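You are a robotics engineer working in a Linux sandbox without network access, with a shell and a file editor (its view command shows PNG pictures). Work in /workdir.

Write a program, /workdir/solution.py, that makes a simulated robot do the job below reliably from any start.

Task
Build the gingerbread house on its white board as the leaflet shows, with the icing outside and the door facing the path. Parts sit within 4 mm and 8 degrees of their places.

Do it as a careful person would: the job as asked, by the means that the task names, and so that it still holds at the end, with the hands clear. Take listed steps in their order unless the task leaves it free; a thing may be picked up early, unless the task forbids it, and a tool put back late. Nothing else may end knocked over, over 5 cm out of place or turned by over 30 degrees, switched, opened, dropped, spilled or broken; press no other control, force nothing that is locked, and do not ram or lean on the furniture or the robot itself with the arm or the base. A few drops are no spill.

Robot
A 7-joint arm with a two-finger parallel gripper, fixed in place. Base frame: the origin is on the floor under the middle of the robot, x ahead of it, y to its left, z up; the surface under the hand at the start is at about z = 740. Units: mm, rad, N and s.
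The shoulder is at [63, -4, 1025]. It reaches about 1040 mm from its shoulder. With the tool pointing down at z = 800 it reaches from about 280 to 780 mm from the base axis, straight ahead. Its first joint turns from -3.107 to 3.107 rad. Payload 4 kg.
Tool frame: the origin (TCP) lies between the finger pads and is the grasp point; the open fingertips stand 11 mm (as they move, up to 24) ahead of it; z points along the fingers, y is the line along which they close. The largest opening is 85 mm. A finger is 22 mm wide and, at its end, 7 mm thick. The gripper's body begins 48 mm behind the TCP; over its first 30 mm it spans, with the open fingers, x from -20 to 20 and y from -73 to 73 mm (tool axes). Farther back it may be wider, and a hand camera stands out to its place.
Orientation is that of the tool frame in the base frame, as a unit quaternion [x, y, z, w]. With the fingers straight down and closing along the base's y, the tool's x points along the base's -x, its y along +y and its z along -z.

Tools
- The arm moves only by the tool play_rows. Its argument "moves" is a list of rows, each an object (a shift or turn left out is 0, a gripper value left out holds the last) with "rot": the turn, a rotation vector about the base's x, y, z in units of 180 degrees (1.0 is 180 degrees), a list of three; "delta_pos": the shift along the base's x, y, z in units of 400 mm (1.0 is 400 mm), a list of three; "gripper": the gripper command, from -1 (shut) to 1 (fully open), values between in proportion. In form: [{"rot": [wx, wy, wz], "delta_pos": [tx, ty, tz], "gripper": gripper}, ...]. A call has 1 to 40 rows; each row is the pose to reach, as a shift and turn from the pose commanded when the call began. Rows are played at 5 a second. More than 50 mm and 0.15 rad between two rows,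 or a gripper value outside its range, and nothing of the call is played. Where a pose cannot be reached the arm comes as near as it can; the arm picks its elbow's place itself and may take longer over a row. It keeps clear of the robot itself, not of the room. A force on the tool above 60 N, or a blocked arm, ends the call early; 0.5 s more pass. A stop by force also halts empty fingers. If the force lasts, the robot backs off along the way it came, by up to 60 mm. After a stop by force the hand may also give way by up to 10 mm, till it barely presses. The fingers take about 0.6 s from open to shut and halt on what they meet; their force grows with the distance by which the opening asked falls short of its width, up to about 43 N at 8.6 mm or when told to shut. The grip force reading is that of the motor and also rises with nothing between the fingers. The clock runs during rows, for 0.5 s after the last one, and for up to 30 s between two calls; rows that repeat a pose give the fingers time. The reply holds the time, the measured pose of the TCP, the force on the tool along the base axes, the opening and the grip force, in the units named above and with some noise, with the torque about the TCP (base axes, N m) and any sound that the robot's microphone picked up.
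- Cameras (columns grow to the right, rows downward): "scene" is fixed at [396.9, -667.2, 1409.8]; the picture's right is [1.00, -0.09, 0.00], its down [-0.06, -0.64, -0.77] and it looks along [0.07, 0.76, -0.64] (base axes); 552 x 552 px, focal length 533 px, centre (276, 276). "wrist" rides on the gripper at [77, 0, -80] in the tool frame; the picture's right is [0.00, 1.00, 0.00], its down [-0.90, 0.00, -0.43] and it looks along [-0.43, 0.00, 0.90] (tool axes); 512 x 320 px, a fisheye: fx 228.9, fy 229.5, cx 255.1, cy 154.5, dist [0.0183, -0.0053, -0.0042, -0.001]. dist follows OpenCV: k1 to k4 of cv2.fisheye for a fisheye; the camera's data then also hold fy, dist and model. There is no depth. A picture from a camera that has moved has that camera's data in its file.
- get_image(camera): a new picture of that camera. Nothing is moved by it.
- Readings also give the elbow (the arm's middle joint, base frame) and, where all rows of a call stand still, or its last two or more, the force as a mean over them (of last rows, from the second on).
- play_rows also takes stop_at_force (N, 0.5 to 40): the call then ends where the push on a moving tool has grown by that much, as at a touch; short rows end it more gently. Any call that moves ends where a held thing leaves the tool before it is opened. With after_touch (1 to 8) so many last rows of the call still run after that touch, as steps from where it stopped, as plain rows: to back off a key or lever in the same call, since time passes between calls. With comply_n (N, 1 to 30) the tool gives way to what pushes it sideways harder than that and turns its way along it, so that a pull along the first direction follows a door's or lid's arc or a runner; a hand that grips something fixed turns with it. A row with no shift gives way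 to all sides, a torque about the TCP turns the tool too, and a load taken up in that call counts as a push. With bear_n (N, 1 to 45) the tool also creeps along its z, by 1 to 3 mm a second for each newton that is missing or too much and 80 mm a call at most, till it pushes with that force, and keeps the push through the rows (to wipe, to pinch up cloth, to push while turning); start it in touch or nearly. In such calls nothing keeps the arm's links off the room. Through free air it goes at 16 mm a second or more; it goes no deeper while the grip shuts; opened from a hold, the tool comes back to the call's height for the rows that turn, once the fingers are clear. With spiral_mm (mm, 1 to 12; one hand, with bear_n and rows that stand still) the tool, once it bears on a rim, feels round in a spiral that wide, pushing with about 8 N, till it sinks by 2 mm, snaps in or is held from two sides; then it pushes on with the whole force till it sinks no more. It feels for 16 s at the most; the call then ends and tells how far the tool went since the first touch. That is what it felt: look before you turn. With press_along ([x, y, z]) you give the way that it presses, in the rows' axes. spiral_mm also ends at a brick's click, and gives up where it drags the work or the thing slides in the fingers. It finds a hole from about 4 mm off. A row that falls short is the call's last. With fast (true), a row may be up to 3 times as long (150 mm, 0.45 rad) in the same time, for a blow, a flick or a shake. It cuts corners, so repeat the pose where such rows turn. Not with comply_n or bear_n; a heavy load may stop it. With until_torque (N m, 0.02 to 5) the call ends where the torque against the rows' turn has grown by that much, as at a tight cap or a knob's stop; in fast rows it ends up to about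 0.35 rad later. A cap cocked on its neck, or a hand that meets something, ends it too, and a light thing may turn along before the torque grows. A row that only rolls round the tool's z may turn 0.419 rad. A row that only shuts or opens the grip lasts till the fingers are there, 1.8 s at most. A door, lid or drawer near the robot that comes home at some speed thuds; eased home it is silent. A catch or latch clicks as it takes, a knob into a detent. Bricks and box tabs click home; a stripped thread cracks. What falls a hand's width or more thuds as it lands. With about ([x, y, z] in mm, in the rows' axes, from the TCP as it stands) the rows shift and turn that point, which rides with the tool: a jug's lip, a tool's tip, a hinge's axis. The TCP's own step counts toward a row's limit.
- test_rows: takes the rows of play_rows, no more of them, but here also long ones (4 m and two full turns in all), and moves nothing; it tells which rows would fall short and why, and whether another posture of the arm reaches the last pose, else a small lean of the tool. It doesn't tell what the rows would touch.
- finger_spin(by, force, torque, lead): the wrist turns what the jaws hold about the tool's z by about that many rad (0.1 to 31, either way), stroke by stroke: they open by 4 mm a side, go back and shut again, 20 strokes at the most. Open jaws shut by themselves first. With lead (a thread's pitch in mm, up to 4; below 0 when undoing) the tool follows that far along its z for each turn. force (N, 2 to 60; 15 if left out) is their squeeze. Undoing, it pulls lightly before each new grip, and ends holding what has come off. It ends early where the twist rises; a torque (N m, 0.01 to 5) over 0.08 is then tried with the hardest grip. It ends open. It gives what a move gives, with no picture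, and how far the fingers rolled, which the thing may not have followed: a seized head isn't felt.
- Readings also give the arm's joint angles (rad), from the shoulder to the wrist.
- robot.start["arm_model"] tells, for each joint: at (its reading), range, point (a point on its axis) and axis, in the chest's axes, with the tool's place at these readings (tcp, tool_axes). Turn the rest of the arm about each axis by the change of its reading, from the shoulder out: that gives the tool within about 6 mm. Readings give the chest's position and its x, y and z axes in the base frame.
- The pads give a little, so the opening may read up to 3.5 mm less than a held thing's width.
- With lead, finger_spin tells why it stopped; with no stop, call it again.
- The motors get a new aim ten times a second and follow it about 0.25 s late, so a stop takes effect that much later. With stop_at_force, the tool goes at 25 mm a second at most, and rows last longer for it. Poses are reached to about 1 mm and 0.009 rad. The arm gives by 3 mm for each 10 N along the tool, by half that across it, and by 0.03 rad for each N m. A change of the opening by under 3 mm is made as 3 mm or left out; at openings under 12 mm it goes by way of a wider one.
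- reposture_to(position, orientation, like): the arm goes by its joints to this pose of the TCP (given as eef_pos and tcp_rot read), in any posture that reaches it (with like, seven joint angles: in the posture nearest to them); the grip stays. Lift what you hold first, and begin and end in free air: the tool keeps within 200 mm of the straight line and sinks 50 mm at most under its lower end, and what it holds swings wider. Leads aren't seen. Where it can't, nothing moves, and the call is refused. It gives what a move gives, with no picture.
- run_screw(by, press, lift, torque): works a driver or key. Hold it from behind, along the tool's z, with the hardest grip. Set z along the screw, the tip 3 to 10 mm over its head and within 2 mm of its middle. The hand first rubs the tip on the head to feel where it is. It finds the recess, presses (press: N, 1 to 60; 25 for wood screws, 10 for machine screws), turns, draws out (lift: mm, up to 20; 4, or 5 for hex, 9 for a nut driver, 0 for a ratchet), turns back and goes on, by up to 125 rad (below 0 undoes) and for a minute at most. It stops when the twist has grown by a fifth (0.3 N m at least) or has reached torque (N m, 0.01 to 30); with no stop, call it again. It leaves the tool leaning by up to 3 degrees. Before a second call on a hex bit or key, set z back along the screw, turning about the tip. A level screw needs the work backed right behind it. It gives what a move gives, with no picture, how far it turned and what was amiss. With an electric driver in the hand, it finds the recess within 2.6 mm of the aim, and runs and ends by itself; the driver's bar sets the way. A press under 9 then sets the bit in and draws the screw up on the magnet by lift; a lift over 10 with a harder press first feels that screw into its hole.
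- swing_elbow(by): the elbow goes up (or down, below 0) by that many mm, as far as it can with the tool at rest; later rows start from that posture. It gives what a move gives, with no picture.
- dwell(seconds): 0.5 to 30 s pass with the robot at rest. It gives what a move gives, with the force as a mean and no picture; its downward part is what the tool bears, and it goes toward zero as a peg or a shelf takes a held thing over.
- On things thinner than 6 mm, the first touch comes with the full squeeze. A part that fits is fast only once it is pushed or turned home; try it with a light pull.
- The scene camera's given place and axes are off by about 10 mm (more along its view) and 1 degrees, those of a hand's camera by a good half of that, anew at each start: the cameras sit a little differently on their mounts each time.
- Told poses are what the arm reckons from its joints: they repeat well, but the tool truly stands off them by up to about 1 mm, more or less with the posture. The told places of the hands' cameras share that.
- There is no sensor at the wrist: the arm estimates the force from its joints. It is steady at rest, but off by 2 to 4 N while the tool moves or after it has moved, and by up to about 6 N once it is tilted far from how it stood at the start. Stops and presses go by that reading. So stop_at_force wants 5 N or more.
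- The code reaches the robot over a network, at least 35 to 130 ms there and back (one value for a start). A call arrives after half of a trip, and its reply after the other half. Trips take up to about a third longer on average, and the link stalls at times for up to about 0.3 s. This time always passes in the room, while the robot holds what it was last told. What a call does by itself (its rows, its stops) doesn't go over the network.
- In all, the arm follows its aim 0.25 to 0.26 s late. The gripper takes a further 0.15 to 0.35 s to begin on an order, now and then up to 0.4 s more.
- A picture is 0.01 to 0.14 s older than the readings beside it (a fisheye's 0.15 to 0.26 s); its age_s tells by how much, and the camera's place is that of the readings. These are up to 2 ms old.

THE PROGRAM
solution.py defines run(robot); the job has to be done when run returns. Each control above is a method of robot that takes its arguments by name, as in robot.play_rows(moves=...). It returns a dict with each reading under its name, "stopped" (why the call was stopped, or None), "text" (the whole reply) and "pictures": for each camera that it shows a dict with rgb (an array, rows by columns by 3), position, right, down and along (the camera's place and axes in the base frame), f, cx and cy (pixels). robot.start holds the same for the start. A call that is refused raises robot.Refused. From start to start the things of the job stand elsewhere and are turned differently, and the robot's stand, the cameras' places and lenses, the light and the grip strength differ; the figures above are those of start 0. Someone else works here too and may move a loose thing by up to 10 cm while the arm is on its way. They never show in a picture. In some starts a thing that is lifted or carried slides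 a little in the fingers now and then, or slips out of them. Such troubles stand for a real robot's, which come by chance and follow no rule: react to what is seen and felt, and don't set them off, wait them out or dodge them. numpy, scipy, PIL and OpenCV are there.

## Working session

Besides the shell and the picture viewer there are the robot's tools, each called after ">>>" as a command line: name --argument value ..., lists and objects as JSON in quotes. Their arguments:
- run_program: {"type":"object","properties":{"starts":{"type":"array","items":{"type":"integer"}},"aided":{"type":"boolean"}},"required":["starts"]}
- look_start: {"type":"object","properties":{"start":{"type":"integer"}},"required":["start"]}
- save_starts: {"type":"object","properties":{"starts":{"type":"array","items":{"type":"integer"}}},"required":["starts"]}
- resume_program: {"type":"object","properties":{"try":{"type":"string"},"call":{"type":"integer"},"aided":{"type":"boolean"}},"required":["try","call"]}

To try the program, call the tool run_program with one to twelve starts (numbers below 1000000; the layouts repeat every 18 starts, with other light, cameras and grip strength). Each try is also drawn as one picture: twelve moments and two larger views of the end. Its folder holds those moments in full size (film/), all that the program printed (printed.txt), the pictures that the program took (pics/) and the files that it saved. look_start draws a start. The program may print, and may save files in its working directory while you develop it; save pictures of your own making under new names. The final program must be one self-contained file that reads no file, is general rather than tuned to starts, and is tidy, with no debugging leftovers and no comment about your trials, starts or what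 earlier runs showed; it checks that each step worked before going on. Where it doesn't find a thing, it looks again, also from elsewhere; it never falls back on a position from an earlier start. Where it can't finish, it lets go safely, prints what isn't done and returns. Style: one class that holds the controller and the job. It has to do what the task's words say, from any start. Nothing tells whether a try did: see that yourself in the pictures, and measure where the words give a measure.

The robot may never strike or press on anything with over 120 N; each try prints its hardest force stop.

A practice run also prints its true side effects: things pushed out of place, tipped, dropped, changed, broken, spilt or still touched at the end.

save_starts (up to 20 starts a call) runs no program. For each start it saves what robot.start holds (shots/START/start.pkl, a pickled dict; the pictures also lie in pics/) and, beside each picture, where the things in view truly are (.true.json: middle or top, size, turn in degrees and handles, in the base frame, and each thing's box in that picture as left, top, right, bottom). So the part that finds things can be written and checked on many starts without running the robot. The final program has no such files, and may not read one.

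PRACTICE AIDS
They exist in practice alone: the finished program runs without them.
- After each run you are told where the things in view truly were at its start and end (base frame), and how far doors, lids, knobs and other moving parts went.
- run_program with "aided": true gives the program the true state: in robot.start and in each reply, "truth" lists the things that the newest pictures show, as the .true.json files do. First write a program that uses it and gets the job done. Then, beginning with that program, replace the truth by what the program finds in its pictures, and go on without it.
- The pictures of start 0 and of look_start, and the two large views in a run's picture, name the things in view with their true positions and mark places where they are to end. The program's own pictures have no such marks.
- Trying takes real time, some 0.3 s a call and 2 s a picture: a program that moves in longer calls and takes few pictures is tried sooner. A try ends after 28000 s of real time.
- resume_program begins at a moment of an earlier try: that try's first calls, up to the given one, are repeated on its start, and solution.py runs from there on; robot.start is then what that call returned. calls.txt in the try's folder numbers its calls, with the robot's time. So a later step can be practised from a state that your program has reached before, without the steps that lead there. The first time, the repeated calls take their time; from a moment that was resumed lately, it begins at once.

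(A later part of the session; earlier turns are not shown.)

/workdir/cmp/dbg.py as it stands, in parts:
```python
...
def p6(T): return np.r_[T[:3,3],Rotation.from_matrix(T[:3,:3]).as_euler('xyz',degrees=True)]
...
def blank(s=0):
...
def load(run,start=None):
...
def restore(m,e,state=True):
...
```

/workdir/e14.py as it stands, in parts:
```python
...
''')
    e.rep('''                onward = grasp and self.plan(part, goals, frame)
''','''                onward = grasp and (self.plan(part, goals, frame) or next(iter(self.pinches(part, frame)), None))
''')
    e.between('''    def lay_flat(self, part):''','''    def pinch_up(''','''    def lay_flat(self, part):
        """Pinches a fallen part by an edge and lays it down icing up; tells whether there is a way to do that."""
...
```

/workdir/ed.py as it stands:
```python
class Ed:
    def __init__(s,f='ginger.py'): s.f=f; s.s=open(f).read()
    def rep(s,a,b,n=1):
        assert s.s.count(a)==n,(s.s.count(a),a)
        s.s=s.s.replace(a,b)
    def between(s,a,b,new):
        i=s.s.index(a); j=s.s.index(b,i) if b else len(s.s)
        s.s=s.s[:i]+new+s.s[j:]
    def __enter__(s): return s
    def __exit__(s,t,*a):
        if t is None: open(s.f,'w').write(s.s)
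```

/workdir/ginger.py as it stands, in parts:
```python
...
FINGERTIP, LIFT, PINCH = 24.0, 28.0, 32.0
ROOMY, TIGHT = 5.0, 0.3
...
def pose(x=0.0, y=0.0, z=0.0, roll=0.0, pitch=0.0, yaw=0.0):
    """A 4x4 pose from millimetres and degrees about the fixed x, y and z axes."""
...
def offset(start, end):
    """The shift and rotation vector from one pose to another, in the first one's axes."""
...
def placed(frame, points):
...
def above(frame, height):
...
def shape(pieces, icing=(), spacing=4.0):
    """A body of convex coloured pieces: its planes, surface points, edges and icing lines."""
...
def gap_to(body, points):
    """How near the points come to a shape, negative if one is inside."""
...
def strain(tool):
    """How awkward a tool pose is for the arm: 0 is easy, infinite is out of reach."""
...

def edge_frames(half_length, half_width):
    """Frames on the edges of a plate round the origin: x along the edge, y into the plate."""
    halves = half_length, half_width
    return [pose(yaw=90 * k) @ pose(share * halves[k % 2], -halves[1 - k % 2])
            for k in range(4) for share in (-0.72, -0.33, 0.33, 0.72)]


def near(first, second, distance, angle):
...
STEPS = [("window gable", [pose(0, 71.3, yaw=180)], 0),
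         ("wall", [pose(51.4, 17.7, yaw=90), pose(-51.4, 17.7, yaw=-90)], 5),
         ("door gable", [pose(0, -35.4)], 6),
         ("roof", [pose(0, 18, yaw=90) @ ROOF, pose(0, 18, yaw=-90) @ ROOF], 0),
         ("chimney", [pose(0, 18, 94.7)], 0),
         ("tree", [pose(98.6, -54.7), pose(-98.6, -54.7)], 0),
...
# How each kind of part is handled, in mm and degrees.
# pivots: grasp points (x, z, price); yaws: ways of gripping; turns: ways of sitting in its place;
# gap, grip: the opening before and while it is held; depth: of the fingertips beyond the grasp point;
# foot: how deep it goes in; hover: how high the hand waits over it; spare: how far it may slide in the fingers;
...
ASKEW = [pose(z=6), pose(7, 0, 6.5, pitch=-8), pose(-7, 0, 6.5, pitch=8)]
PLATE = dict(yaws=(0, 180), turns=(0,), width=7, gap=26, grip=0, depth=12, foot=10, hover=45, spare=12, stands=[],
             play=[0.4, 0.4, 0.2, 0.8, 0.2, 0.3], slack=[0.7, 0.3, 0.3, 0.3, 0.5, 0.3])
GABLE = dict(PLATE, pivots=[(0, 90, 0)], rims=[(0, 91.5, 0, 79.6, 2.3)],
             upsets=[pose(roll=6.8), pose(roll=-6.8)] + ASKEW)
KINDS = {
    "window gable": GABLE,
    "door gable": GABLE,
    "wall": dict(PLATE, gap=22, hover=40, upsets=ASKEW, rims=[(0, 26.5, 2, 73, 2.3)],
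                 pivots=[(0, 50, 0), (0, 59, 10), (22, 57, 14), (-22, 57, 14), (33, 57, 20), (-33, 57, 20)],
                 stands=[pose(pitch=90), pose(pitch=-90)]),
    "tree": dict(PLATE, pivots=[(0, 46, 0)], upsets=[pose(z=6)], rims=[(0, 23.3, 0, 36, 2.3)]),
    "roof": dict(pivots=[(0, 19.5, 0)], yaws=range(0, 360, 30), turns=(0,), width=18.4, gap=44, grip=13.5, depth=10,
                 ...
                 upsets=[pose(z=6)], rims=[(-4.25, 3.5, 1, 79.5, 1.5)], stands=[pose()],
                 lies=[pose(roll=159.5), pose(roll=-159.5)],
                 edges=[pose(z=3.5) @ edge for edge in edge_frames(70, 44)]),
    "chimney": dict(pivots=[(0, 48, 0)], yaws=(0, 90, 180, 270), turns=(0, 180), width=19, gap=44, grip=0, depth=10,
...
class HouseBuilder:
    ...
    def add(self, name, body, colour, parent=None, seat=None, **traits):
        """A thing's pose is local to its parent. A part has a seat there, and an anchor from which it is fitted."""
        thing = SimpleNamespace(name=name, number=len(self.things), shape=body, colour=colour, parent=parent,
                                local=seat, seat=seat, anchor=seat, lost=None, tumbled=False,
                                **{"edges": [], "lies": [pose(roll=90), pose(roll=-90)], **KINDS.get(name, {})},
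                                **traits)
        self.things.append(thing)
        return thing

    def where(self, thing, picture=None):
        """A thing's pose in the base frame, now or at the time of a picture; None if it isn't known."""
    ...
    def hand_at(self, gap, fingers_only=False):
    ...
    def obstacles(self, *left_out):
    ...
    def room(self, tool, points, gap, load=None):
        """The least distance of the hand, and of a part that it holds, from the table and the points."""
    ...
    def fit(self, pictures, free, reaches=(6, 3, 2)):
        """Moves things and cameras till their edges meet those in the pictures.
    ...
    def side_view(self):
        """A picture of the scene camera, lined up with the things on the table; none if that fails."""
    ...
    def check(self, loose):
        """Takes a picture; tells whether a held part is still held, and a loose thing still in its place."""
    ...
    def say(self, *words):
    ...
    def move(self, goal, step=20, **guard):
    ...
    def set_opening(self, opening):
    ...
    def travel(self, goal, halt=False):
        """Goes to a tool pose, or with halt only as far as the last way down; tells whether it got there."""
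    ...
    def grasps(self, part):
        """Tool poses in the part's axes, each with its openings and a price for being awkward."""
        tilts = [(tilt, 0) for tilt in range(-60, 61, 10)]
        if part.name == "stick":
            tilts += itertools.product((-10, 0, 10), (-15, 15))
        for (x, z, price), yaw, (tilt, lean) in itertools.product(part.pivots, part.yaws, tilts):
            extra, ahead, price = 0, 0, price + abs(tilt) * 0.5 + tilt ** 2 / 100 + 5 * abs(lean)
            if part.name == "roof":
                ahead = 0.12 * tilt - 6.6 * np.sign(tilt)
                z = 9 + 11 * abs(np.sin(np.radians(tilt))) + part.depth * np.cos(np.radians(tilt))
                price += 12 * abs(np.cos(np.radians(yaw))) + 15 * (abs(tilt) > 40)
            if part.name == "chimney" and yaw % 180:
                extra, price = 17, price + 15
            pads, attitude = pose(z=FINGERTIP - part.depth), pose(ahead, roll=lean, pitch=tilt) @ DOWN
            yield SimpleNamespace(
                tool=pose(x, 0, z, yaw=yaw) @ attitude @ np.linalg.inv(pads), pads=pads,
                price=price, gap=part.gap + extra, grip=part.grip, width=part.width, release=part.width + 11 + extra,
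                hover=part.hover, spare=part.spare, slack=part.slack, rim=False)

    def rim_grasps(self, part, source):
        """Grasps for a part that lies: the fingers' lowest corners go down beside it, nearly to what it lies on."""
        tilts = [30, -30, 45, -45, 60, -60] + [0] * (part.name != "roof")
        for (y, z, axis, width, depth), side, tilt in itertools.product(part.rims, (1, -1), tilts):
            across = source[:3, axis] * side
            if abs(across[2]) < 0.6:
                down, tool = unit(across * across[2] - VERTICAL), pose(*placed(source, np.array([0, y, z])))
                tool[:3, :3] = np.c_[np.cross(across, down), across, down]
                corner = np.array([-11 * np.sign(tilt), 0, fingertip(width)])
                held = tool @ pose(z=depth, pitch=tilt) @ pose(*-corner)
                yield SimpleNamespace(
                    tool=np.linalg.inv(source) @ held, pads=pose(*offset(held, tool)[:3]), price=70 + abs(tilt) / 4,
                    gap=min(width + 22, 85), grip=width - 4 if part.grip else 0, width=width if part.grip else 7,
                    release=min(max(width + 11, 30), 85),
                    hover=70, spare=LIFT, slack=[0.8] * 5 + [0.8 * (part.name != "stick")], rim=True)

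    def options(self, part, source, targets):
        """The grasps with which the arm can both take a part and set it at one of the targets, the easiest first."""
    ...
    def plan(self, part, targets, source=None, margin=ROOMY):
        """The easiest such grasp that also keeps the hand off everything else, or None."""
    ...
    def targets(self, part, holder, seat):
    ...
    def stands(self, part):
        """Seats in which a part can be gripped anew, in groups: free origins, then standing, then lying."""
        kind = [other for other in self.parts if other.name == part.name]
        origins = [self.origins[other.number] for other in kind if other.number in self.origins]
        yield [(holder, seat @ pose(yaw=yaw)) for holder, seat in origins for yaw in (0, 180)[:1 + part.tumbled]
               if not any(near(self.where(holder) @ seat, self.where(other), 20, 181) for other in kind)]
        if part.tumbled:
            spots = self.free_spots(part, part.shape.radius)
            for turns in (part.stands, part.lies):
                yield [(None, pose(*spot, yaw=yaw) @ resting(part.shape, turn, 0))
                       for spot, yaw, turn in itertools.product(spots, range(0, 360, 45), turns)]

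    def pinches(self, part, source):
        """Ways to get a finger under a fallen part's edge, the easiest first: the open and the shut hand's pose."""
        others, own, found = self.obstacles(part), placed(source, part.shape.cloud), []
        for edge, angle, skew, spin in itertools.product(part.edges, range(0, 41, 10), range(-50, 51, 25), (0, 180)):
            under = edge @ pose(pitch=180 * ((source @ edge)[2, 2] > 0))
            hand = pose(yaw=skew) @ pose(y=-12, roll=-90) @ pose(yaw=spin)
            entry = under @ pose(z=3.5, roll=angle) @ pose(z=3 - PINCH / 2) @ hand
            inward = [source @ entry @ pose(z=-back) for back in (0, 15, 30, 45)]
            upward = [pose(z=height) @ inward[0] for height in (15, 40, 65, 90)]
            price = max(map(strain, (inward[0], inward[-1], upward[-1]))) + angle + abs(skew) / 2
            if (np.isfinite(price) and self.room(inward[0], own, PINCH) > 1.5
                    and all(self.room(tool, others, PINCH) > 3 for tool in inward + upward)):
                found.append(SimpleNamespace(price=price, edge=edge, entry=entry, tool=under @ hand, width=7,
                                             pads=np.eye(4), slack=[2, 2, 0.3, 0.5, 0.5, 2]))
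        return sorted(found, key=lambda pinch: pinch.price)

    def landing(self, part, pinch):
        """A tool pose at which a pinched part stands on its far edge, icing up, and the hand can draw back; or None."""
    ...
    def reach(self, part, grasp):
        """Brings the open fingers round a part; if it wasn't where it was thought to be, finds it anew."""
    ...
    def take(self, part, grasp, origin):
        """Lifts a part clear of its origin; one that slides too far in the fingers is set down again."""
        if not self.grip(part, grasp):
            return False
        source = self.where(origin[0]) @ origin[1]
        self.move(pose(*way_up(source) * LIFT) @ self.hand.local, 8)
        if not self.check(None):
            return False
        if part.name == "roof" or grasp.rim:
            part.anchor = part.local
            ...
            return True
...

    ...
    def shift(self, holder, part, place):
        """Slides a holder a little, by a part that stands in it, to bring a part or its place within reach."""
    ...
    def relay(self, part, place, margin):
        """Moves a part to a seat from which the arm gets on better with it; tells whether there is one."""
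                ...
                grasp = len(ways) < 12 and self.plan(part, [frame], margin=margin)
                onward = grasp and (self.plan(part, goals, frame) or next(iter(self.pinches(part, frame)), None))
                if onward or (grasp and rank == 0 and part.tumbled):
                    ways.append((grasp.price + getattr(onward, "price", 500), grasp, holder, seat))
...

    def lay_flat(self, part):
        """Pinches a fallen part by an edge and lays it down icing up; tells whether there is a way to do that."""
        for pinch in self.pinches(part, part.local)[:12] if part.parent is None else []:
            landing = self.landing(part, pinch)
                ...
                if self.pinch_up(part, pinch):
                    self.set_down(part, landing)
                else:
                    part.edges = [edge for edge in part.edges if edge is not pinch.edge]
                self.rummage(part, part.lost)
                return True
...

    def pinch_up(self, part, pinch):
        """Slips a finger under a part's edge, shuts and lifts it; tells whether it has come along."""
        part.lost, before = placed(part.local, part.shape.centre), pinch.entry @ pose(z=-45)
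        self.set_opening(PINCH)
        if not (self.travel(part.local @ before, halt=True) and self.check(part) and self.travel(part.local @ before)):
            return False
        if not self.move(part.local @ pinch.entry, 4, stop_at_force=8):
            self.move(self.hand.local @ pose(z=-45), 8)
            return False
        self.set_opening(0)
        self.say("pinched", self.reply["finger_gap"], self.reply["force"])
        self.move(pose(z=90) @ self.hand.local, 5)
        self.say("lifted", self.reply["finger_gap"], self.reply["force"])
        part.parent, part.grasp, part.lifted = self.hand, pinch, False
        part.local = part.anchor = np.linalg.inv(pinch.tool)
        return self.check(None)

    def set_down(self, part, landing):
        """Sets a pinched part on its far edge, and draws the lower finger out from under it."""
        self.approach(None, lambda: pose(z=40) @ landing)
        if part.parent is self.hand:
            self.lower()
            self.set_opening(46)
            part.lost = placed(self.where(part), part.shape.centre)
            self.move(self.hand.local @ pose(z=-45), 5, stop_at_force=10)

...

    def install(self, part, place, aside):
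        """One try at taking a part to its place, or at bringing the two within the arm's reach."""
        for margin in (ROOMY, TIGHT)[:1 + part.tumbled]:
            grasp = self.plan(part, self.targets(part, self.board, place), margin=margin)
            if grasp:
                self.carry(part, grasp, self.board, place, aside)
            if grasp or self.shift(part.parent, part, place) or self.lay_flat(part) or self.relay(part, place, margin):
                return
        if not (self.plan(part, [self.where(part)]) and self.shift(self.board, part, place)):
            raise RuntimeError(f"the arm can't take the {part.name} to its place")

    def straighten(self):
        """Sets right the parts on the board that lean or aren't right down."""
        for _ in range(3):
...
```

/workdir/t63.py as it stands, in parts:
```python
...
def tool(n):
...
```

```bash
cd /workdir && cat dbg.py t62.py t58.py; for s in 2 6 10 13 15; do echo == $s; grep -E "SABOTAGE|tumbled|dropped|carry wall|Stopped|straighten" runs/049_start$s/dev.txt | cut -c1-150; done
```

```text
import pickle,glob,sys
from ginger import *
import ginger
from truth import *
np.set_printoptions(suppress=True,precision=2,linewidth=200)
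def p6(T): return np.r_[T[:3,3],Rotation.from_matrix(T[:3,:3]).as_euler('xyz',degrees=True)]
def o6(x): return np.r_[x[:3],np.degrees(x[3:])]
def draw(m,pic,things=None,s=3,crop=None,reach=2):
    im=np.clip(pic.rgb[...,::-1]*200,0,255).astype(np.uint8); im=cv2.resize(im,None,fx=s,fy=s,interpolation=cv2.INTER_CUBIC)
    if things is None: things=[t for t in m.things if m.where(t) is not None]
    k=m.marks(pic,things,reach) if things else None
    if k is not None:
        met=(k.merit*(np.abs(k.spot)<1)).max(1)>0.2
        for p,tr,ok in zip(k.pixels,k.trust,met):
            cv2.circle(im,tuple((((p+.5)*s-.5)*16).astype(int)),int(16*1.2),(255,0,0) if not ok else (0,255,255) if tr<1 else (0,200,0),-1,cv2.LINE_AA,4)
    if crop: im=im[int(crop[1]*s):int(crop[3]*s),int(crop[0]*s):int(crop[2]*s)]
    return im
def sheet(ims,nc,name='v/a.png'):
    H=max(i.shape[0] for i in ims);W=max(i.shape[1] for i in ims)
    ims=[np.pad(i,((0,H-i.shape[0]),(0,W-i.shape[1]),(0,0))) for i in ims]
    while len(ims)%nc: ims.append(ims[0]*0)
    cv2.imwrite(name,np.vstack([np.hstack(ims[i:i+nc]) for i in range(0,len(ims),nc)]))
class R: pass
class Q(HouseBuilder):
    def say(s,*w):
        o=[]
        for x in w:
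            if isinstance(x,SimpleNamespace): o.append(x.name)
            elif isinstance(x,np.ndarray) and x.shape==(4,4): o.append(str(p6(x)))
            elif isinstance(x,np.ndarray) and x.shape==(6,): o.append(str(o6(x)))
            elif isinstance(x,float): o.append(f'{x:.2f}')
            elif isinstance(x,list): o.append(str(np.array(x)))
            else: o.append(str(x))
        print('  ',*o)
def blank(s=0):
    r=R(); r.start=pickle.load(open(f'/workdir/shots/{s}/start.pkl','rb')); return Q(r)
def world(s,truth=True):
    m=blank(s); T=layout(s)
    if truth:
        for t in m.things:
            if t.parent is None and t.name in T: t.local=T[t.name].pop(0)
    m.p0={k:m.develop(k,v) for k,v in m.robot.start['pictures'].items()}
    return m
def load(run,start=None):
    return pickle.load(open(glob.glob(f"/workdir/runs/{run:03d}_start{start if start is not None else chr(42)}/log.pkl")[0],"rb"))
def restore(m,e,state=True):
    m.note(e['reply'])
    th,eyes,mount=e['state'][:3]
    if state:
        for t,(p,l) in zip(m.things,th):
            t.parent=None if p is None else m.hand if p==-1 else m.things[p]; t.local=l
        for k,(l,w) in eyes.items(): m.eyes[k].local=l; m.eyes[k].white=w
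    if state and len(e['state'])>5:
        m.bias=mount.copy()
        for t,(t.seat,t.anchor) in zip(m.things,e['state'][5]): pass
    elif state:
        for t in m.things: t.seat=t.anchor=t.local
    if state and len(e['state'])>3: m.pinch.local,m.opening=e['state'][3:5]
    return m.develop(e['camera'],e['data'])
def show(run,start,idx,nc=2,s=2,over=True,crop=None):
    L=load(run,start); m=blank(0); ims=[]
    for i in idx:
        p=restore(m,L[i]); ims.append(draw(m,p,None if over else [],s=s,crop=crop)); cv2.putText(ims[-1],str(i),(5,25),0,.8,(0,255,255),2)
    sheet(ims,nc)
if __name__=='__main__':
    a=sys.argv; idx=[int(x) for x in a[3].split(',')]
    show(int(a[1]),int(a[2]),idx,nc=2 if len(idx)<=4 else 3,s=2 if len(idx)<=4 else 1.25,over=len(a)<5)
from dbg import *
import time
def mk():
    b=world(17); b.settle(b.things[4],b.board,STEPS[0][1][0]); b.settle(b.things[6],b.board,STEPS[1][1][0])
    b.origins={4:(b.rack,pose(0,120)),6:(b.rack,pose(0,-60)),7:(b.rack,pose(0,0))}
    w=b.things[7]; w.parent=None; w.tumbled=True
    return b,w
b,w=mk(); place=STEPS[1][1][1]
print(p6(b.rack.local),p6(b.board.local))
for roll in (90,-90):
    w.local=pose(599,430,756,yaw=91)@resting(w.shape,pose(roll=roll),0)
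    print('tab towards',-w.local[:3,2].round(1),'icing',-w.local[:3,1].round(1))
    pts=b.obstacles(w)
    for g in b.rim_grasps(w,w.local):
        t=w.local@g.tool
        print(p6(t),'strain',strain(t),strain(pose(z=70)@t),'room',[round(b.room(pose(z=z)@t,pts,g.gap),1) for z in (6,20,40)])
# how often can a fallen part be brought to its place (planning only)
from t50 import *
import collections,ginger,functools
for n in 'board_shape rack_shape leaflet_shape gable_shape wall_shape tree_shape roof_shape chimney_shape stick_shape hand_shape'.split(): setattr(ginger,n,functools.lru_cache(None)(getattr(ginger,n)))
S=pickle.load(open('states.pkl','rb')); rng=np.random.default_rng(int(sys.argv[2]) if len(sys.argv)>2 else 0)
kinds=sys.argv[1].split(','); stat=collections.Counter(); blocked=[]; t0=time.time()
for lay,(run,seq) in sorted(S.items()):
    for k,e,seat in seq:
        b=load(None,e); part=b.things[k]
        if part.name.split()[-1] not in kinds: continue
        step=[s for s in STEPS if s[0]==part.name][0]
        place=min(step[1],key=lambda p:np.linalg.norm((p-seat)[:3,3]))
        h,s=b.origins[k]; A=(b.where(h)@s)[:2,3]; B=(b.board.local@place)[:2,3]
        for rep in range(2):
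            b=load(None,e); part=b.things[k]; part.parent=None; part.tumbled=True
            for _ in range(300):
                u=np.clip(rng.uniform(-.3,1.5),0,1); xy=A+u*(B-A)+rng.normal(0,45,2)
                z=TABLE
                for sup,hw in ((b.board,(130,100)),(b.rack,(85,150)),(b.tray,(90,150))):
                    q=placed(np.linalg.inv(sup.local),np.r_[xy,750])
                    if abs(q[0])<hw[0]-8 and abs(q[1])<hw[1]-8: z=sup.local[2,3]
                turn=part.lies[rng.integers(2)]
                if part.name=='chimney' and rng.random()<.3: turn=[pose(pitch=90),pose(pitch=-90),pose(roll=180)][rng.integers(3)]
                part.local=pose(*xy,z,yaw=rng.uniform(0,360))@resting(part.shape,turn,0)
                if b.clearance(part)>-1 and xy[0]>370: break
            else: continue
            first=part.local; chain=[]
            def carry(part,grasp,holder,seat,aside=0):
                chain.append(getattr(holder,'name','table')+('*' if grasp.rim else ''))
                b.settle(part,holder,seat@pose(yaw=part.turns[grasp.target]))
            def shift(holder,part,place):
                if holder is None or holder.shifted or not b.shifts(holder,part,place) or not any(o.parent is holder and o.name in("wall","door gable","window gable") for o in b.parts): return False
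                holder.local=b.shifts(holder,part,place)[0]; holder.shifted=True; chain.append('shift '+holder.name); return True
            def lay_flat(part):
                for pinch in b.pinches(part,part.local)[:12] if part.parent is None else []:
                    landing=b.landing(part,pinch)
                    if landing is not None:
                        f=landing@np.linalg.inv(pinch.tool); part.local=levelled(f,placed(f,part.shape.corners)[:,2].min()); chain.append('flat'); return True
                return False
            b.lay_flat=lay_flat; b.carry=carry; b.shift=shift; t=time.time()
            pick=[g for g in b.rim_grasps(part,first) if np.isfinite(strain(first@g.tool)) and np.isfinite(strain(above(first,70)@g.tool))]
            pts=b.obstacles(part); free=[g for g in pick if all(b.room(above(first,z)@g.tool,pts,g.gap)>5 for z in (6,20,40))]
            if False:
                stat[part.name,'blocked']+=1; print(lay,k,rep,part.name,'blocked',p6(first),'reach',len(pick),flush=True)
                blocked.append((lay,k,first)); pickle.dump(blocked,open('blocked_%s.pkl'%kinds[0],'wb')); continue
            try:
                for _ in range(5):
                    b.install(part,place,0)
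                    if part.parent is b.board: break
                ok='ok' if part.parent is b.board else 'loop'
            except RuntimeError: ok='stuck'
            stat[part.name,ok]+=1
            if ok=='ok' and time.time()-t>60: print('slow',part.name,chain,round(time.time()-t),flush=True)
            if ok!='ok':
                pick=[g for g in b.rim_grasps(part,first) if np.isfinite(strain(first@g.tool)) and np.isfinite(strain(above(first,70)@g.tool))]
                free=[g for g in pick if all(b.room(above(first,z)@g.tool,b.obstacles(part),g.gap)>5 for z in (6,20,40))]
                print(lay,k,rep,part.name,ok,chain,p6(first),'reach',len(pick),'free',len(free),'%.0fs'%(time.time()-t),flush=True)
    print('LAY',lay,sorted(stat.items()),round(time.time()-t0),flush=True)
== 2
   carry wall 1.56 [ -0.   0.  62. 180.   0. 180.] [ 608.61  173.31  760.79   -0.04   -0.04 -164.52]
   carry wall 29.68 [-35.08   0.    68.82 180.   -10.    -0.  ] [635.89  74.61 760.7    0.02  -0.11  15.33]
   SABOTAGE over wall 33.66
   dropped wall
   straighten wall [-4.17  0.    6.07 -0.46  8.14  0.02] 0.04
Stopped: enough.
== 6
   carry wall 1.14 [ -0.   0.  62. 180.   0. 180.] [453.33  28.03 759.22  -0.03   0.05 -71.04]
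   SABOTAGE over wall 39.39
   dropped wall
   carry wall 29.01 [-35.08   0.    68.82 180.    10.   180.  ] [551.4   61.05 758.68  -0.01   0.06 108.67]
Stopped: enough.
== 10
   carry wall 3.65 [ -0.   0.  62. 180.   0. 180.] [585.83  90.74 759.53   0.07   0.11  85.38]
   SABOTAGE over wall 37.01
   dropped wall
   carry wall 27.22 [ 35.08   0.    68.82 180.   -10.   180.  ] [483.05  99.16 759.78   0.11   0.13 -94.82]
Stopped: enough.
== 13
   carry wall 0.45 [  0.  -0.  62. 180.   0.  -0.] [538.31 149.   759.75  -0.05  -0.06 -99.39]
   SABOTAGE over wall 39.45
   dropped wall
   carry wall 29.61 [-35.08   0.    68.82 180.    10.   180.  ] [638.56 131.43 760.4   -0.03  -0.07  80.4 ]
Stopped: enough.
== 15
   carry wall 3.24 [ -0.   0.  62. 180.   0. 180.] [707.01   4.05 760.52   0.02   0.18  86.54]
   SABOTAGE over wall 35.12
   dropped wall
   carry wall 27.46 [ 35.08   0.    68.82 180.   -10.   180.  ] [604.29   9.39 760.2    0.14   0.07 -93.59]
Stopped: enough.
```

```bash
cd /workdir && cp ginger.py old/ginger_v14.py && python - <<'E'
from ed import *
with Ed() as e:
    e.rep('''# pivots: grasp points (x, z, price); yaws: ways of gripping; turns: ways of sitting in its place;
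''','''# pivots: grasp points (x, z, price); flanks: more of them for when it has fallen against something;
# yaws: ways of gripping; turns: ways of sitting in its place;
''')
    e.rep('''GABLE = dict(PLATE, pivots=[(0, 90, 0)], rims=[(0, 91.5, 0, 79.6, 2.3)],
             upsets=[pose(roll=6.8), pose(roll=-6.8)] + ASKEW)''',
'''GABLE = dict(PLATE, pivots=[(0, 90, 0)], flanks=[(x, z, 30) for x in (-43, 43) for z in (60, 35, 12)],
             rims=[(0, 91.5, 0, 79.6, 2.3)], upsets=[pose(roll=6.8), pose(roll=-6.8)] + ASKEW,
             edges=[pose(z=32.5, roll=90) @ edge for edge in edge_frames(55, 32.5)])''')
    e.rep('''                 stands=[pose(pitch=90), pose(pitch=-90)]),''',
'''                 flanks=[(x, z, 30) for x in (-38, 38) for z in (35, 12)], stands=[pose(pitch=90), pose(pitch=-90)],
                 edges=[pose(z=31.5, roll=90) @ edge for edge in edge_frames(49, 31.5)]),''')
    e.rep('''**{"edges": [], "lies": [pose(roll=90), pose(roll=-90)], **KINDS.get(name, {})},
                                **traits)''','''**{"flanks": [], "edges": [], "lies": [pose(roll=90), pose(roll=-90)],
                                   **KINDS.get(name, {}), **traits})''')
    e.rep('''        for (x, z, price), yaw, (tilt, lean) in itertools.product(part.pivots, part.yaws, tilts):''',
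'''        pivots = part.pivots + part.flanks * (part.parent is None)
        for (x, z, price), yaw, (tilt, lean) in itertools.product(pivots, part.yaws, tilts):''')
E
cat > t65.py <<'E'
from dbg import *
import time
def state(run,start,idx=-1):
    L=load(run,start); b=blank(0); restore(b,L[idx]); e=L[idx]
    b.origins={k:(None if h is None else b.things[h],l) for k,(h,l) in e['state'][6].items()}
    for p in b.parts: p.tumbled=p.parent is None and p.number in b.origins
    return b
if __name__=='__main__':
    b=state(49,107); part=b.things[4]; print(p6(part.local))
    for p in {p.name:p for p in b.parts}.values():
        par=p.parent; p.parent=b.rack
        print(p.name,np.round(np.percentile([gap_to(b.hand_at(g.gap),placed(np.linalg.inv(g.tool),p.shape.cloud)) for g in b.grasps(p)],[0,10,50]),1)); p.parent=par
    pts=b.obstacles(part)
    for tg in (b.targets(part,b.board,STEPS[0][1][0]),[b.rack.local@pose(0,120)]):
        print('targets')
        for g in b.options(part,part.local,tg):
            r=[round(b.room(above(part.local,z)@g.tool,pts,g.gap),1) for z in (0,20,40)]
            if min(r)>0: print(round(g.price),p6(g.tool),r,round(min(b.room(above(tg[0],z)@g.tool,pts,g.release) for z in (0,20,40)),1),round(gap_to(b.hand_at(g.gap),placed(np.linalg.inv(g.tool),part.shape.cloud)),1))
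    t=time.time(); P=b.pinches(part,part.local); print(len(P),time.time()-t)
    for p in P[:5]: print(p.price,p6(p.entry))
E
python t65.py
```

```text
[737.95 374.64 761.86  36.28   1.91 -92.82]
window gable [9.2 9.2 9.5]
door gable [9.2 9.2 9.5]
wall [5.4 7.  7. ]
tree [9.2 9.2 9.2]
roof [2.4 2.7 3.3]
chimney [12.9 12.9 12.9]
stick [10.4 10.5 11.5]
targets
targets
22 0.4707651138305664
22.5 [ 63.45  11.19  48.3  180.    65.    10.  ]
32.5 [ 60.77  12.44  48.3  180.    65.    20.  ]
35.0 [ 60.34  10.64  30.97 180.    40.    10.  ]
35.0 [ 60.34  10.64  52.42 180.    40.    10.  ]
42.65528983860996 [ 57.92  13.2   48.3  180.    65.    30.  ]
```

```bash
cd /workdir && cat > t66.py <<'E'
from t65 import *
b=state(49,107); part=b.things[4]; pts=b.obstacles(part)
for g in b.grasps(part):
    s=[strain(above(part.local,z)@g.tool) for z in (0,g.hover)]
    r=[round(b.room(above(part.local,z)@g.tool,pts,g.gap),1) for z in (0,20,40)]
    if min(r)>-2 and np.isfinite(s[0]): print(p6(g.tool),np.round(s),r,round(gap_to(b.hand_at(g.gap),placed(np.linalg.inv(g.tool),part.shape.cloud)),1),round(strain(b.rack.local@pose(0,120)@g.tool)/1,0),strain(b.board.local@STEPS[0][1][0]@g.tool))
P=b.pinches(part,part.local)
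for p in P[:3]:
    t=time.time(); l=b.landing(part,p); print(p6(part.local@p.entry),None if l is None else p6(l@np.linalg.inv(p.tool)),time.time()-t)
E
python t66.py
```

```text
[ 715.21  310.74  805.27 -124.47   44.48  -36.25] [ 812.6  -286.2   772.89  -90.    -33.    150.  ] 0.5421152114868164
[ 716.35  313.34  806.09 -131.13   41.14  -32.72] [ 812.6  -286.2   772.89  -90.    -33.    150.  ] 0.5083529949188232
[ 725.19  313.85  791.08 -138.38   27.67  -59.42] [ 831.12 -355.29  772.89  -90.    -33.     60.  ] 0.5128173828125
```

```bash
cd /workdir && cat > t66.py <<'E'
from t65 import *
b=state(49,107); part=b.things[4]; pts=b.obstacles(part)
for g in b.grasps(part):
    s=[strain(above(part.local,z)@g.tool) for z in (0,g.hover)]
    r=[round(b.room(above(part.local,z)@g.tool,pts,g.gap),1) for z in (0,20,40)]
    rb=[round(b.room(part.local@g.tool@pose(z=-z),pts,g.gap),1) for z in (0,20,40)]
    if g.tool[0,3]>40 and g.tool[0,2]<-.6 and g.tool[1,1]>0: print(p6(g.tool),np.round(s),r,rb,round(gap_to(b.hand_at(g.gap),placed(np.linalg.inv(g.tool),part.shape.cloud)),1),strain(b.rack.local@pose(0,120)@g.tool),strain(b.board.local@STEPS[0][1][0]@g.tool))
    if g.tool[0,3]>40 and g.tool[0,2]<-.6 and g.tool[1,1]<0: print('f',p6(g.tool),np.round(s),r,rb,strain(b.rack.local@pose(0,120)@g.tool),strain(b.board.local@STEPS[0][1][0]@g.tool))
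E
python t66.py
```

```text
[ 50.71   0.    69.19 180.   -40.   180.  ] [inf inf] [np.float64(-8.1), np.float64(-6.9), np.float64(-4.2)] [np.float64(-8.1), np.float64(-6.2), np.float64(-0.4)] 9.5 4.071284319956163 inf
[ 52.19   0.    67.71 180.   -50.   180.  ] [inf inf] [np.float64(-7.2), np.float64(-6.9), np.float64(-4.5)] [np.float64(-7.2), np.float64(-6.2), np.float64(2.0)] 9.5 0.8484254300877914 inf
[ 53.39   0.    66.   180.   -60.   180.  ] [inf inf] [np.float64(-6.8), np.float64(-6.9), np.float64(-4.5)] [np.float64(-6.8), np.float64(-5.9), np.float64(6.0)] 9.5 0.28797960170825254 inf
f [ 53.39  -0.    66.   180.    60.    -0.  ] [0. 0.] [np.float64(-6.8), np.float64(-6.9), np.float64(-4.5)] [np.float64(-6.8), np.float64(-5.9), np.float64(6.0)] 0.2879796017082126 inf
f [ 52.19  -0.    67.71 180.    50.    -0.  ] [0. 0.] [np.float64(-7.2), np.float64(-6.9), np.float64(-4.5)] [np.float64(-7.2), np.float64(-6.2), np.float64(2.0)] 0.8484254300877914 inf
f [ 50.71  -0.    69.19 180.    40.    -0.  ] [0. 0.] [np.float64(-8.1), np.float64(-6.9), np.float64(-4.2)] [np.float64(-8.1), np.float64(-6.2), np.float64(-0.4)] 4.071284319956123 inf
[ 50.71   0.    44.19 180.   -40.   180.  ] [inf inf] [np.float64(-10.3), np.float64(-9.5), np.float64(-6.9)] [np.float64(-10.3), np.float64(-1.7), np.float64(0.7)] 9.5 3.6830636779905346 inf
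[ 52.19   0.    42.71 180.   -50.   180.  ] [inf inf] [np.float64(-6.1), np.float64(-6.9), np.float64(-6.7)] [np.float64(-6.1), np.float64(0.4), np.float64(3.4)] 9.5 1.1524866763637487 inf
[ 53.39   0.    41.   180.   -60.   180.  ] [inf inf] [np.float64(-3.1), np.float64(-5.3), np.float64(-6.7)] [np.float64(-3.1), np.float64(1.8), np.float64(7.1)] 9.5 1.366136361516368 inf
f [ 53.39  -0.    41.   180.    60.    -0.  ] [0. 0.] [np.float64(-8.7), np.float64(-5.3), np.float64(-6.7)] [np.float64(-8.7), np.float64(-5.4), np.float64(0.2)] 1.366136361516308 inf
f [ 52.19  -0.    42.71 180.    50.    -0.  ] [0. 0.] [np.float64(-6.1), np.float64(-6.9), np.float64(-6.7)] [np.float64(-6.1), np.float64(0.4), np.float64(3.4)] 1.1524866763637487 inf
f [ 50.71  -0.    44.19 180.    40.    -0.  ] [0. 0.] [np.float64(-10.3), np.float64(-9.5), np.float64(-6.9)] [np.float64(-10.3), np.float64(-1.7), np.float64(0.7)] 3.6830636779904746 inf
[ 50.71   0.    21.19 180.   -40.   180.  ] [inf inf] [np.float64(-8.0), np.float64(-9.7), np.float64(-10.4)] [np.float64(-8.0), np.float64(1.3), np.float64(4.1)] 8.7 3.721237239607915 inf
[ 52.19   0.    19.71 180.   -50.   180.  ] [inf inf] [np.float64(-5.7), np.float64(-6.1), np.float64(-7.2)] [np.float64(-5.7), np.float64(1.2), np.float64(6.9)] 9.5 1.812106336508006 inf
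[ 53.39   0.    18.   180.   -60.   180.  ] [inf inf] [np.float64(-8.3), np.float64(-3.3), np.float64(-3.9)] [np.float64(-8.3), np.float64(-1.6), np.float64(-2.5)] 9.5 2.7629290938536077 inf
f [ 53.39  -0.    18.   180.    60.    -0.  ] [0. 0.] [np.float64(-16.7), np.float64(-10.8), np.float64(-3.9)] [np.float64(-16.7), np.float64(-13.9), np.float64(-10.8)] 2.7629290938535678 inf
f [ 52.19  -0.    19.71 180.    50.    -0.  ] [0. 0.] [np.float64(-9.6), np.float64(-6.1), np.float64(-7.2)] [np.float64(-9.6), np.float64(-2.4), np.float64(3.7)] 1.8121063365080659 inf
f [ 50.71  -0.    21.19 180.    40.    -0.  ] [0. 0.] [np.float64(-8.0), np.float64(-9.7), np.float64(-10.4)] [np.float64(-8.0), np.float64(1.3), np.float64(4.1)] 3.721237239607915 inf
```

```bash
cd /workdir && cp old/ginger_v14.py ginger.py && python - <<'E'
from ed import *
with Ed() as e:
    e.rep('''             upsets=[pose(roll=6.8), pose(roll=-6.8)] + ASKEW)''',
'''             upsets=[pose(roll=6.8), pose(roll=-6.8)] + ASKEW, edges=edge_frames(pose(z=32.5, roll=90), 55, 32.5))''')
    e.rep('''                 stands=[pose(pitch=90), pose(pitch=-90)]),''',
'''                 stands=[pose(pitch=90), pose(pitch=-90)], edges=edge_frames(pose(z=31.5, roll=90), 49, 31.5)),''')
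    e.rep('''rims=[(0, 23.3, 0, 36, 2.3)]),''','''rims=[(0, 23.3, 0, 36, 2.3)],
                 edges=edge_frames(pose(z=34, roll=90), 10, 16)),''')
    e.rep('''                 lies=[pose(roll=159.5), pose(roll=-159.5)],
                 edges=[pose(z=3.5) @ edge for edge in edge_frames(70, 44)]),''',
'''                 lies=[pose(roll=159.5), pose(roll=-159.5)], edges=edge_frames(pose(z=3.5), 70, 44)),''')
    e.rep('''def edge_frames(half_length, half_width):
    """Frames on the edges of a plate round the origin: x along the edge, y into the plate."""''',
'''def edge_frames(middle, half_length, half_width):
    """Frames on the edges of a plate round its middle: x along the edge, y into the plate."""''')
    e.rep("return [pose(yaw=90 * k) @ pose(share","return [middle @ pose(yaw=90 * k) @ pose(share")
    e.rep("hover=part.hover, spare=part.spare, slack=part.slack, rim=False)","hover=part.hover, spare=part.spare, slack=part.slack, rim=False, entry=None)")
    e.rep('''                    release=min(max(width + 11, 30), 85),
                    hover=70, spare=LIFT, slack=[0.8] * 5 + [0.8 * (part.name != "stick")], rim=True)''',
'''                    release=min(max(width + 11, 30), 85), hover=70, spare=LIFT,
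                    slack=[0.8] * 5 + [0.8 * (part.name != "stick")], rim=True, entry=None)''')
    e.rep('''                found.append(SimpleNamespace(price=price, edge=edge, entry=entry, tool=under @ hand, width=7,
                                             pads=np.eye(4), slack=[2, 2, 0.3, 0.5, 0.5, 2]))''',
'''                normal = np.abs(edge[:3, 2])
                found.append(SimpleNamespace(
                    price=price, edge=edge, entry=entry, tool=under @ hand, pads=pose(z=18), width=7, release=18,
                    hover=45, slack=np.r_[2 - 1.7 * normal, 0.5 + 1.5 * normal], rim=True, target=0))''')
    e.rep('''        """Lifts a part clear of its origin; one that slides too far in the fingers is set down again."""
''','''        """Lifts a part clear of its origin; one that slides too far in the fingers is set down again."""
        if grasp.entry is not None:
            return self.pinch_up(part, grasp)
''')
    e.rep('''                onward = grasp and (self.plan(part, goals, frame) or next(iter(self.pinches(part, frame)), None))
''','''                onward = grasp and self.plan(part, goals, frame)
                if grasp and not onward and part.name == "roof":
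                    onward = next(iter(self.pinches(part, frame)), None)
''')
    e.rep('''    def lay_flat(self, part):
        """Pinches a fallen part by an edge and lays it down icing up; tells whether there is a way to do that."""
        for pinch in self.pinches(part, part.local)[:12] if part.parent is None else []:''',
'''    def slot_in(self, part):
        """Pinches a leaning part by an edge and takes it back to an origin; tells whether there is a way to do that."""
        pinches, points = self.pinches(part, part.local) if part.parent is None else [], self.obstacles(part)
        for pinch, (holder, seat) in itertools.product(pinches, next(self.stands(part))):
            tools = [above(self.where(holder) @ seat, height) @ pinch.tool for height in (0, 20, 40)]
            if part.name != "roof" and all(
                    np.isfinite(strain(tool)) and self.room(tool, points, pinch.release) > ROOMY for tool in tools):
                self.carry(part, pinch, holder, seat)
                return True
        return False

    def lay_flat(self, part):
        """Pinches a fallen part by an edge and lays it down flat; tells whether there is a way to do that."""
        for pinch in self.pinches(part, part.local)[:12] if part.parent is None else []:''')
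    e.rep('''                    self.set_down(part, landing)
                else:
                    part.edges = [edge for edge in part.edges if edge is not pinch.edge]
''','''                    self.set_down(part, landing)
''')
    e.between('''    def pinch_up(self, part, pinch):''','''    def set_down(''','''    def pinch_up(self, part, pinch):
        """Slips a finger under a part's edge, shuts and lifts it; tells whether it has come along."""
        part.lost, before = placed(part.local, part.shape.centre), pinch.entry @ pose(z=-45)
        part.edges = [edge for edge in part.edges if edge is not pinch.edge]
        self.set_opening(PINCH)
        ready = self.travel(part.local @ before, halt=True) and self.check(part) and self.travel(part.local @ before)
        if not (ready and self.move(part.local @ pinch.entry, 4, stop_at_force=8)):
            self.move(self.hand.local @ pose(z=-45 * ready), 8)
            part.local = None
            return False
        self.set_opening(0)
        self.say("pinched", self.reply["finger_gap"], self.reply["force"])
        self.move(pose(z=90) @ self.hand.local, 5)
        self.say("lifted", self.reply["finger_gap"], self.reply["force"])
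        part.parent, part.grasp, part.lifted = self.hand, pinch, False
        part.local = part.anchor = np.linalg.inv(pinch.tool)
        if not self.check(None):
            return False
        self.fit([self.picture] + self.side_view(), [(part, 2 * pinch.slack)], (10, 7, 4, 2))
        self.say("in hand", offset(part.anchor, part.local))
        part.anchor, part.lifted = part.local, True
        return True

''')
    e.between('''    def install(self, part, place, aside):''','''    def straighten(''','''    def install(self, part, place, aside):
        """One try at taking a part to its place, or at bringing the two within the arm's reach."""
        for margin in (ROOMY, TIGHT)[:1 + part.tumbled]:
            grasp = self.plan(part, self.targets(part, self.board, place), margin=margin)
            if grasp:
                self.carry(part, grasp, self.board, place, aside)
            if (grasp or self.shift(part.parent, part, place) or (part.name == "roof" and self.lay_flat(part))
                    or self.relay(part, place, margin) or self.slot_in(part) or self.lay_flat(part)):
                return
        if not (self.plan(part, [self.where(part)]) and self.shift(self.board, part, place)):
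            raise RuntimeError(f"the arm can't take the {part.name} to its place")

''')
E
grep -n "def between" -A8 ed.py; sed -n '/def pinch_up/,/def set_down/p' ginger.py | tail -5
cat > t66.py <<'E'
from t65 import *
b=state(49,107); part=b.things[4]
def carry(part,g,h,s,a=0): print('carry',g.price,p6(g.tool),h.name,p6(s))
b.carry=carry; t=time.time(); b.install(part,STEPS[0][1][0],0); print(time.time()-t)
E
python t66.py; tail -3 runs/049_start107/calls.txt; grep "^#2[678]" runs/049_start107/dev.txt
```

```text
6:    def between(s,a,b,new):
7-        i=s.s.index(a); j=s.s.index(b,i) if b else len(s.s)
8-        s.s=s.s[:i]+new+s.s[j:]
9-    def __enter__(s): return s
10-    def __exit__(s,t,*a):
11-        if t is None: open(s.f,'w').write(s.s)
        self.say("in hand", offset(part.anchor, part.local))
        part.anchor, part.lifted = part.local, True
        return True

    def set_down(self, part, landing):
   lay_flat window gable 22.50 [737.95 374.64 761.86  36.28   1.91 -92.82] [ 715.21  310.74  805.27 -124.47   44.48  -36.25] [ 740.61 -300.4   808.77  120.48  -13.31   81.36]
72 261.5 s get_image
73 293.4 s play_rows
74 293.5 s get_image
#26 c71 t=261 rummage wrist real=303 q=[ 0.2  0.9 -0.2  0.7 -0.1  1.6 -1.4]
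#28 c74 t=293 run scene real=356 q=[ 0.2  0.9 -0.2  0.6 -0.1  1.7 -1.4]Traceback (most recent call last):
  File "/workdir/t66.py", line 4, in <module>
    b.carry=carry; t=time.time(); b.install(part,STEPS[0][1][0],0); print(time.time()-t)
                                  ~~~~~~~~~^^^^^^^^^^^^^^^^^^^^^^^
  File "/workdir/ginger.py", line 1594, in install
    or self.relay(part, place, margin) or self.slot_in(part) or self.lay_flat(part)):
                                                                ~~~~~~~~~~~~~^^^^^^
  File "/workdir/ginger.py", line 1547, in lay_flat
    if self.pinch_up(part, pinch):
       ~~~~~~~~~~~~~^^^^^^^^^^^^^
  File "/workdir/ginger.py", line 1557, in pinch_up
    self.set_opening(PINCH)
    ~~~~~~~~~~~~~~~~^^^^^^^
  File "/workdir/ginger.py", line 1122, in set_opening
    self.play([self.hand.local] * 6)
    ~~~~~~~~~^^^^^^^^^^^^^^^^^^^^^^^
  File "/workdir/ginger.py", line 1099, in play
    self.note(self.robot.play_rows(moves=rows, **guard))
              ^^^^^^^^^^^^^^^^^^^^
AttributeError: 'R' object has no attribute 'play_rows'
```

```bash
cd /workdir && cat > t66.py <<'E'
from t65 import *
b=state(49,107); part=b.things[4]; pts=b.obstacles(part)
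seats=next(b.stands(part))+[(b.board,STEPS[0][1][0])]
for p in b.pinches(part,part.local):
    print(round(p.price),p6(p.tool),[(round(max(strain(above(b.where(h)@s,z)@p.tool) for z in (0,40)),0),[round(b.room(above(b.where(h)@s,z)@p.tool,pts,18),0).item() for z in (0,20,40)]) for h,s in seats])
E
python t66.py | sed 's/np.float64//g'
```

```text
22 [ 65.88   0.    48.3  180.    65.    -0.  ] [(inf, [5.0, 14.0, 17.0])]
32 [ 65.88   0.    48.3  180.    65.    -0.  ] [(inf, [5.0, 14.0, 17.0])]
35 [ 62.71  -0.    30.97 180.    40.     0.  ] [(inf, [5.0, 19.0, 33.0])]
35 [ 62.71   0.    52.42 180.    40.     0.  ] [(inf, [20.0, 34.0, 40.0])]
43 [ 65.88   0.    48.3  180.    65.    -0.  ] [(inf, [5.0, 14.0, 17.0])]
45 [ 62.71  -0.    30.97 180.    40.     0.  ] [(inf, [5.0, 19.0, 33.0])]
45 [ 62.71   0.    52.42 180.    40.     0.  ] [(inf, [20.0, 34.0, 40.0])]
49 [ 65.88  -0.    26.85 180.    65.    -0.  ] [(inf, [-13.0, 4.0, 14.0])]
54 [  65.88    0.     48.3  -180.    -65.    180.  ] [(inf, [22.0, 34.0, 33.0])]
55 [ 62.71  -0.    30.97 180.    40.     0.  ] [(inf, [5.0, 19.0, 33.0])]
55 [ 62.71   0.    52.42 180.    40.     0.  ] [(inf, [20.0, 34.0, 40.0])]
58 [  65.88   -0.     26.85 -180.    -65.    180.  ] [(inf, [6.0, 21.0, 32.0])]
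64 [  62.71    0.     52.42 -180.    -40.    180.  ] [(inf, [20.0, 34.0, 40.0])]
64 [  62.71   -0.     30.97 -180.    -40.    180.  ] [(inf, [5.0, 19.0, 33.0])]
65 [ 62.71  -0.    30.97 180.    40.     0.  ] [(inf, [5.0, 19.0, 33.0])]
65 [ 62.71   0.    52.42 180.    40.     0.  ] [(inf, [20.0, 34.0, 40.0])]
65 [  62.71    0.     52.42 -180.    -40.    180.  ] [(inf, [20.0, 34.0, 40.0])]
65 [  62.71   -0.     30.97 -180.    -40.    180.  ] [(inf, [5.0, 19.0, 33.0])]
68 [  62.71    0.     52.42 -180.    -40.    180.  ] [(inf, [20.0, 34.0, 40.0])]
68 [  62.71   -0.     30.97 -180.    -40.    180.  ] [(inf, [5.0, 19.0, 33.0])]
78 [  65.88    0.     48.3  -180.    -65.    180.  ] [(inf, [22.0, 34.0, 33.0])]
78 [ 65.88   0.    48.3  180.    65.    -0.  ] [(inf, [5.0, 14.0, 17.0])]
```

```bash
cd /workdir && python - <<'E'
from ed import *
with Ed() as e:
    e.rep('''               if not any(near(self.where(holder) @ seat, self.where(other), 20, 181) for other in kind)]''',
'''               if not any(near(self.where(holder) @ seat, self.where(other), 20, 10 if other.tumbled else 181)
                          for other in kind)]''')
E
python t66.py | sed 's/np.float64//g' | head -8; echo '["049_start107", 26]' > resume.json; echo '{"until":"door gable"}' > sabotage.json; sed -n '/if robot.start/,/for t in b.parts/p' dev.py | tail -3
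```

```text
22 [ 65.88   0.    48.3  180.    65.    -0.  ] [((2.0), [-6.0, 4.0, 19.0]), (inf, [4.0, 24.0, 40.0]), (inf, [5.0, 14.0, 17.0])]
32 [ 65.88   0.    48.3  180.    65.    -0.  ] [((2.0), [-6.0, 4.0, 19.0]), (inf, [4.0, 24.0, 40.0]), (inf, [5.0, 14.0, 17.0])]
35 [ 62.71  -0.    30.97 180.    40.     0.  ] [((3.0), [5.0, 18.0, 31.0]), (inf, [5.0, 18.0, 32.0]), (inf, [5.0, 19.0, 33.0])]
35 [ 62.71   0.    52.42 180.    40.     0.  ] [((4.0), [19.0, 32.0, 40.0]), (inf, [19.0, 33.0, 40.0]), (inf, [20.0, 34.0, 40.0])]
43 [ 65.88   0.    48.3  180.    65.    -0.  ] [((2.0), [-6.0, 4.0, 19.0]), (inf, [4.0, 24.0, 40.0]), (inf, [5.0, 14.0, 17.0])]
45 [ 62.71  -0.    30.97 180.    40.     0.  ] [((3.0), [5.0, 18.0, 31.0]), (inf, [5.0, 18.0, 32.0]), (inf, [5.0, 19.0, 33.0])]
45 [ 62.71   0.    52.42 180.    40.     0.  ] [((4.0), [19.0, 32.0, 40.0]), (inf, [19.0, 33.0, 40.0]), (inf, [20.0, 34.0, 40.0])]
49 [ 65.88  -0.    26.85 180.    65.    -0.  ] [((3.0), [-18.0, -6.0, 4.0]), (inf, [-18.0, 2.0, 22.0]), (inf, [-13.0, 4.0, 14.0])]
        for t,(p,l),(t.seat,t.anchor) in zip(b.things,th,more): t.parent=None if p is None else b.hand if p==-1 else b.things[p]; t.local=l
        for k,(l,w) in eyes.items(): b.eyes[k].local=l; b.eyes[k].white=w
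        for t in b.parts: t.lifted=True
```

```bash
cd /workdir && sed -i 's/        for t in b.parts: t.lifted=True/        for t in b.parts: t.lifted=True; t.tumbled=t.parent is None and t.number in b.origins/' dev.py && echo '["049_start107", 28]' > resume.json
```

```text
(no output)
```

>>> resume_program --try "049_start107" --call 74

```text
start 107: the program ran to its end; ended at 526 s after 150 calls; force stops 0; side effects: none; picture: runs/050_start107/film.png
truly, at the start (base frame, mm): slotted house board middle [602.0, 110.0, 750.0], turned -107.0 degrees; gingerbread window gable middle [740.0, 375.0, 807.0], turned -90.0 degrees; gingerbread door gable middle [680.0, 375.0, 807.0], turned -90.0 degrees; gingerbread wall middle [620.0, 375.0, 783.0], turned -90.0 degrees; gingerbread roof middle [616.0, -282.0, 766.0], turned 76.0 degrees; gingerbread fir tree middle [500.0, 417.0, 784.0], turned -90.0 degrees; peppermint stick middle [705.0, -124.0, 781.0], turned -91.0 degrees; gingerbread wall middle [560.0, 375.0, 783.0], turned -90.0 degrees; gingerbread roof middle [463.0, -252.0, 768.0], turned -152.0 degrees; gingerbread fir tree middle [500.0, 333.0, 784.0], turned -90.0 degrees; peppermint stick middle [702.0, -244.0, 781.0], turned -91.0 degrees; gingerbread chimney middle [789.0, -42.0, 767.0], turned 155.0 degrees; roof rack middle [579.0, -180.0, 748.0], turned -91.0 degrees
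truly, at the end (base frame, mm): slotted house board middle [602.0, 110.0, 750.0], turned -107.0 degrees; gingerbread window gable middle [671.0, 89.0, 811.0], turned 72.0 degrees; gingerbread door gable middle [569.0, 121.0, 811.0], turned -107.0 degrees; gingerbread wall middle [635.0, 154.0, 787.0], turned 163.0 degrees; gingerbread roof middle [616.0, -282.0, 766.0], turned 76.0 degrees; gingerbread fir tree middle [500.0, 417.0, 784.0], turned -90.0 degrees; peppermint stick middle [705.0, -124.0, 781.0], turned -91.0 degrees; gingerbread wall middle [605.0, 55.0, 787.0], turned -17.0 degrees; gingerbread roof middle [463.0, -252.0, 768.0], turned -152.0 degrees; gingerbread fir tree middle [500.0, 333.0, 784.0], turned -90.0 degrees; peppermint stick middle [702.0, -244.0, 781.0], turned -91.0 degrees; gingerbread chimney middle [789.0, -42.0, 767.0], turned 155.0 degrees; wall rack middle [620.0, 374.0, 748.0], turned -90.0 degrees; roof rack middle [579.0, -180.0, 748.0], turned -91.0 degrees; leaflet middle [953.0, 116.0, 873.0], turned -89.0 degrees
Stopped: enough. Not done: tree, tree, roof, roof, chimney, stick, stick.
```

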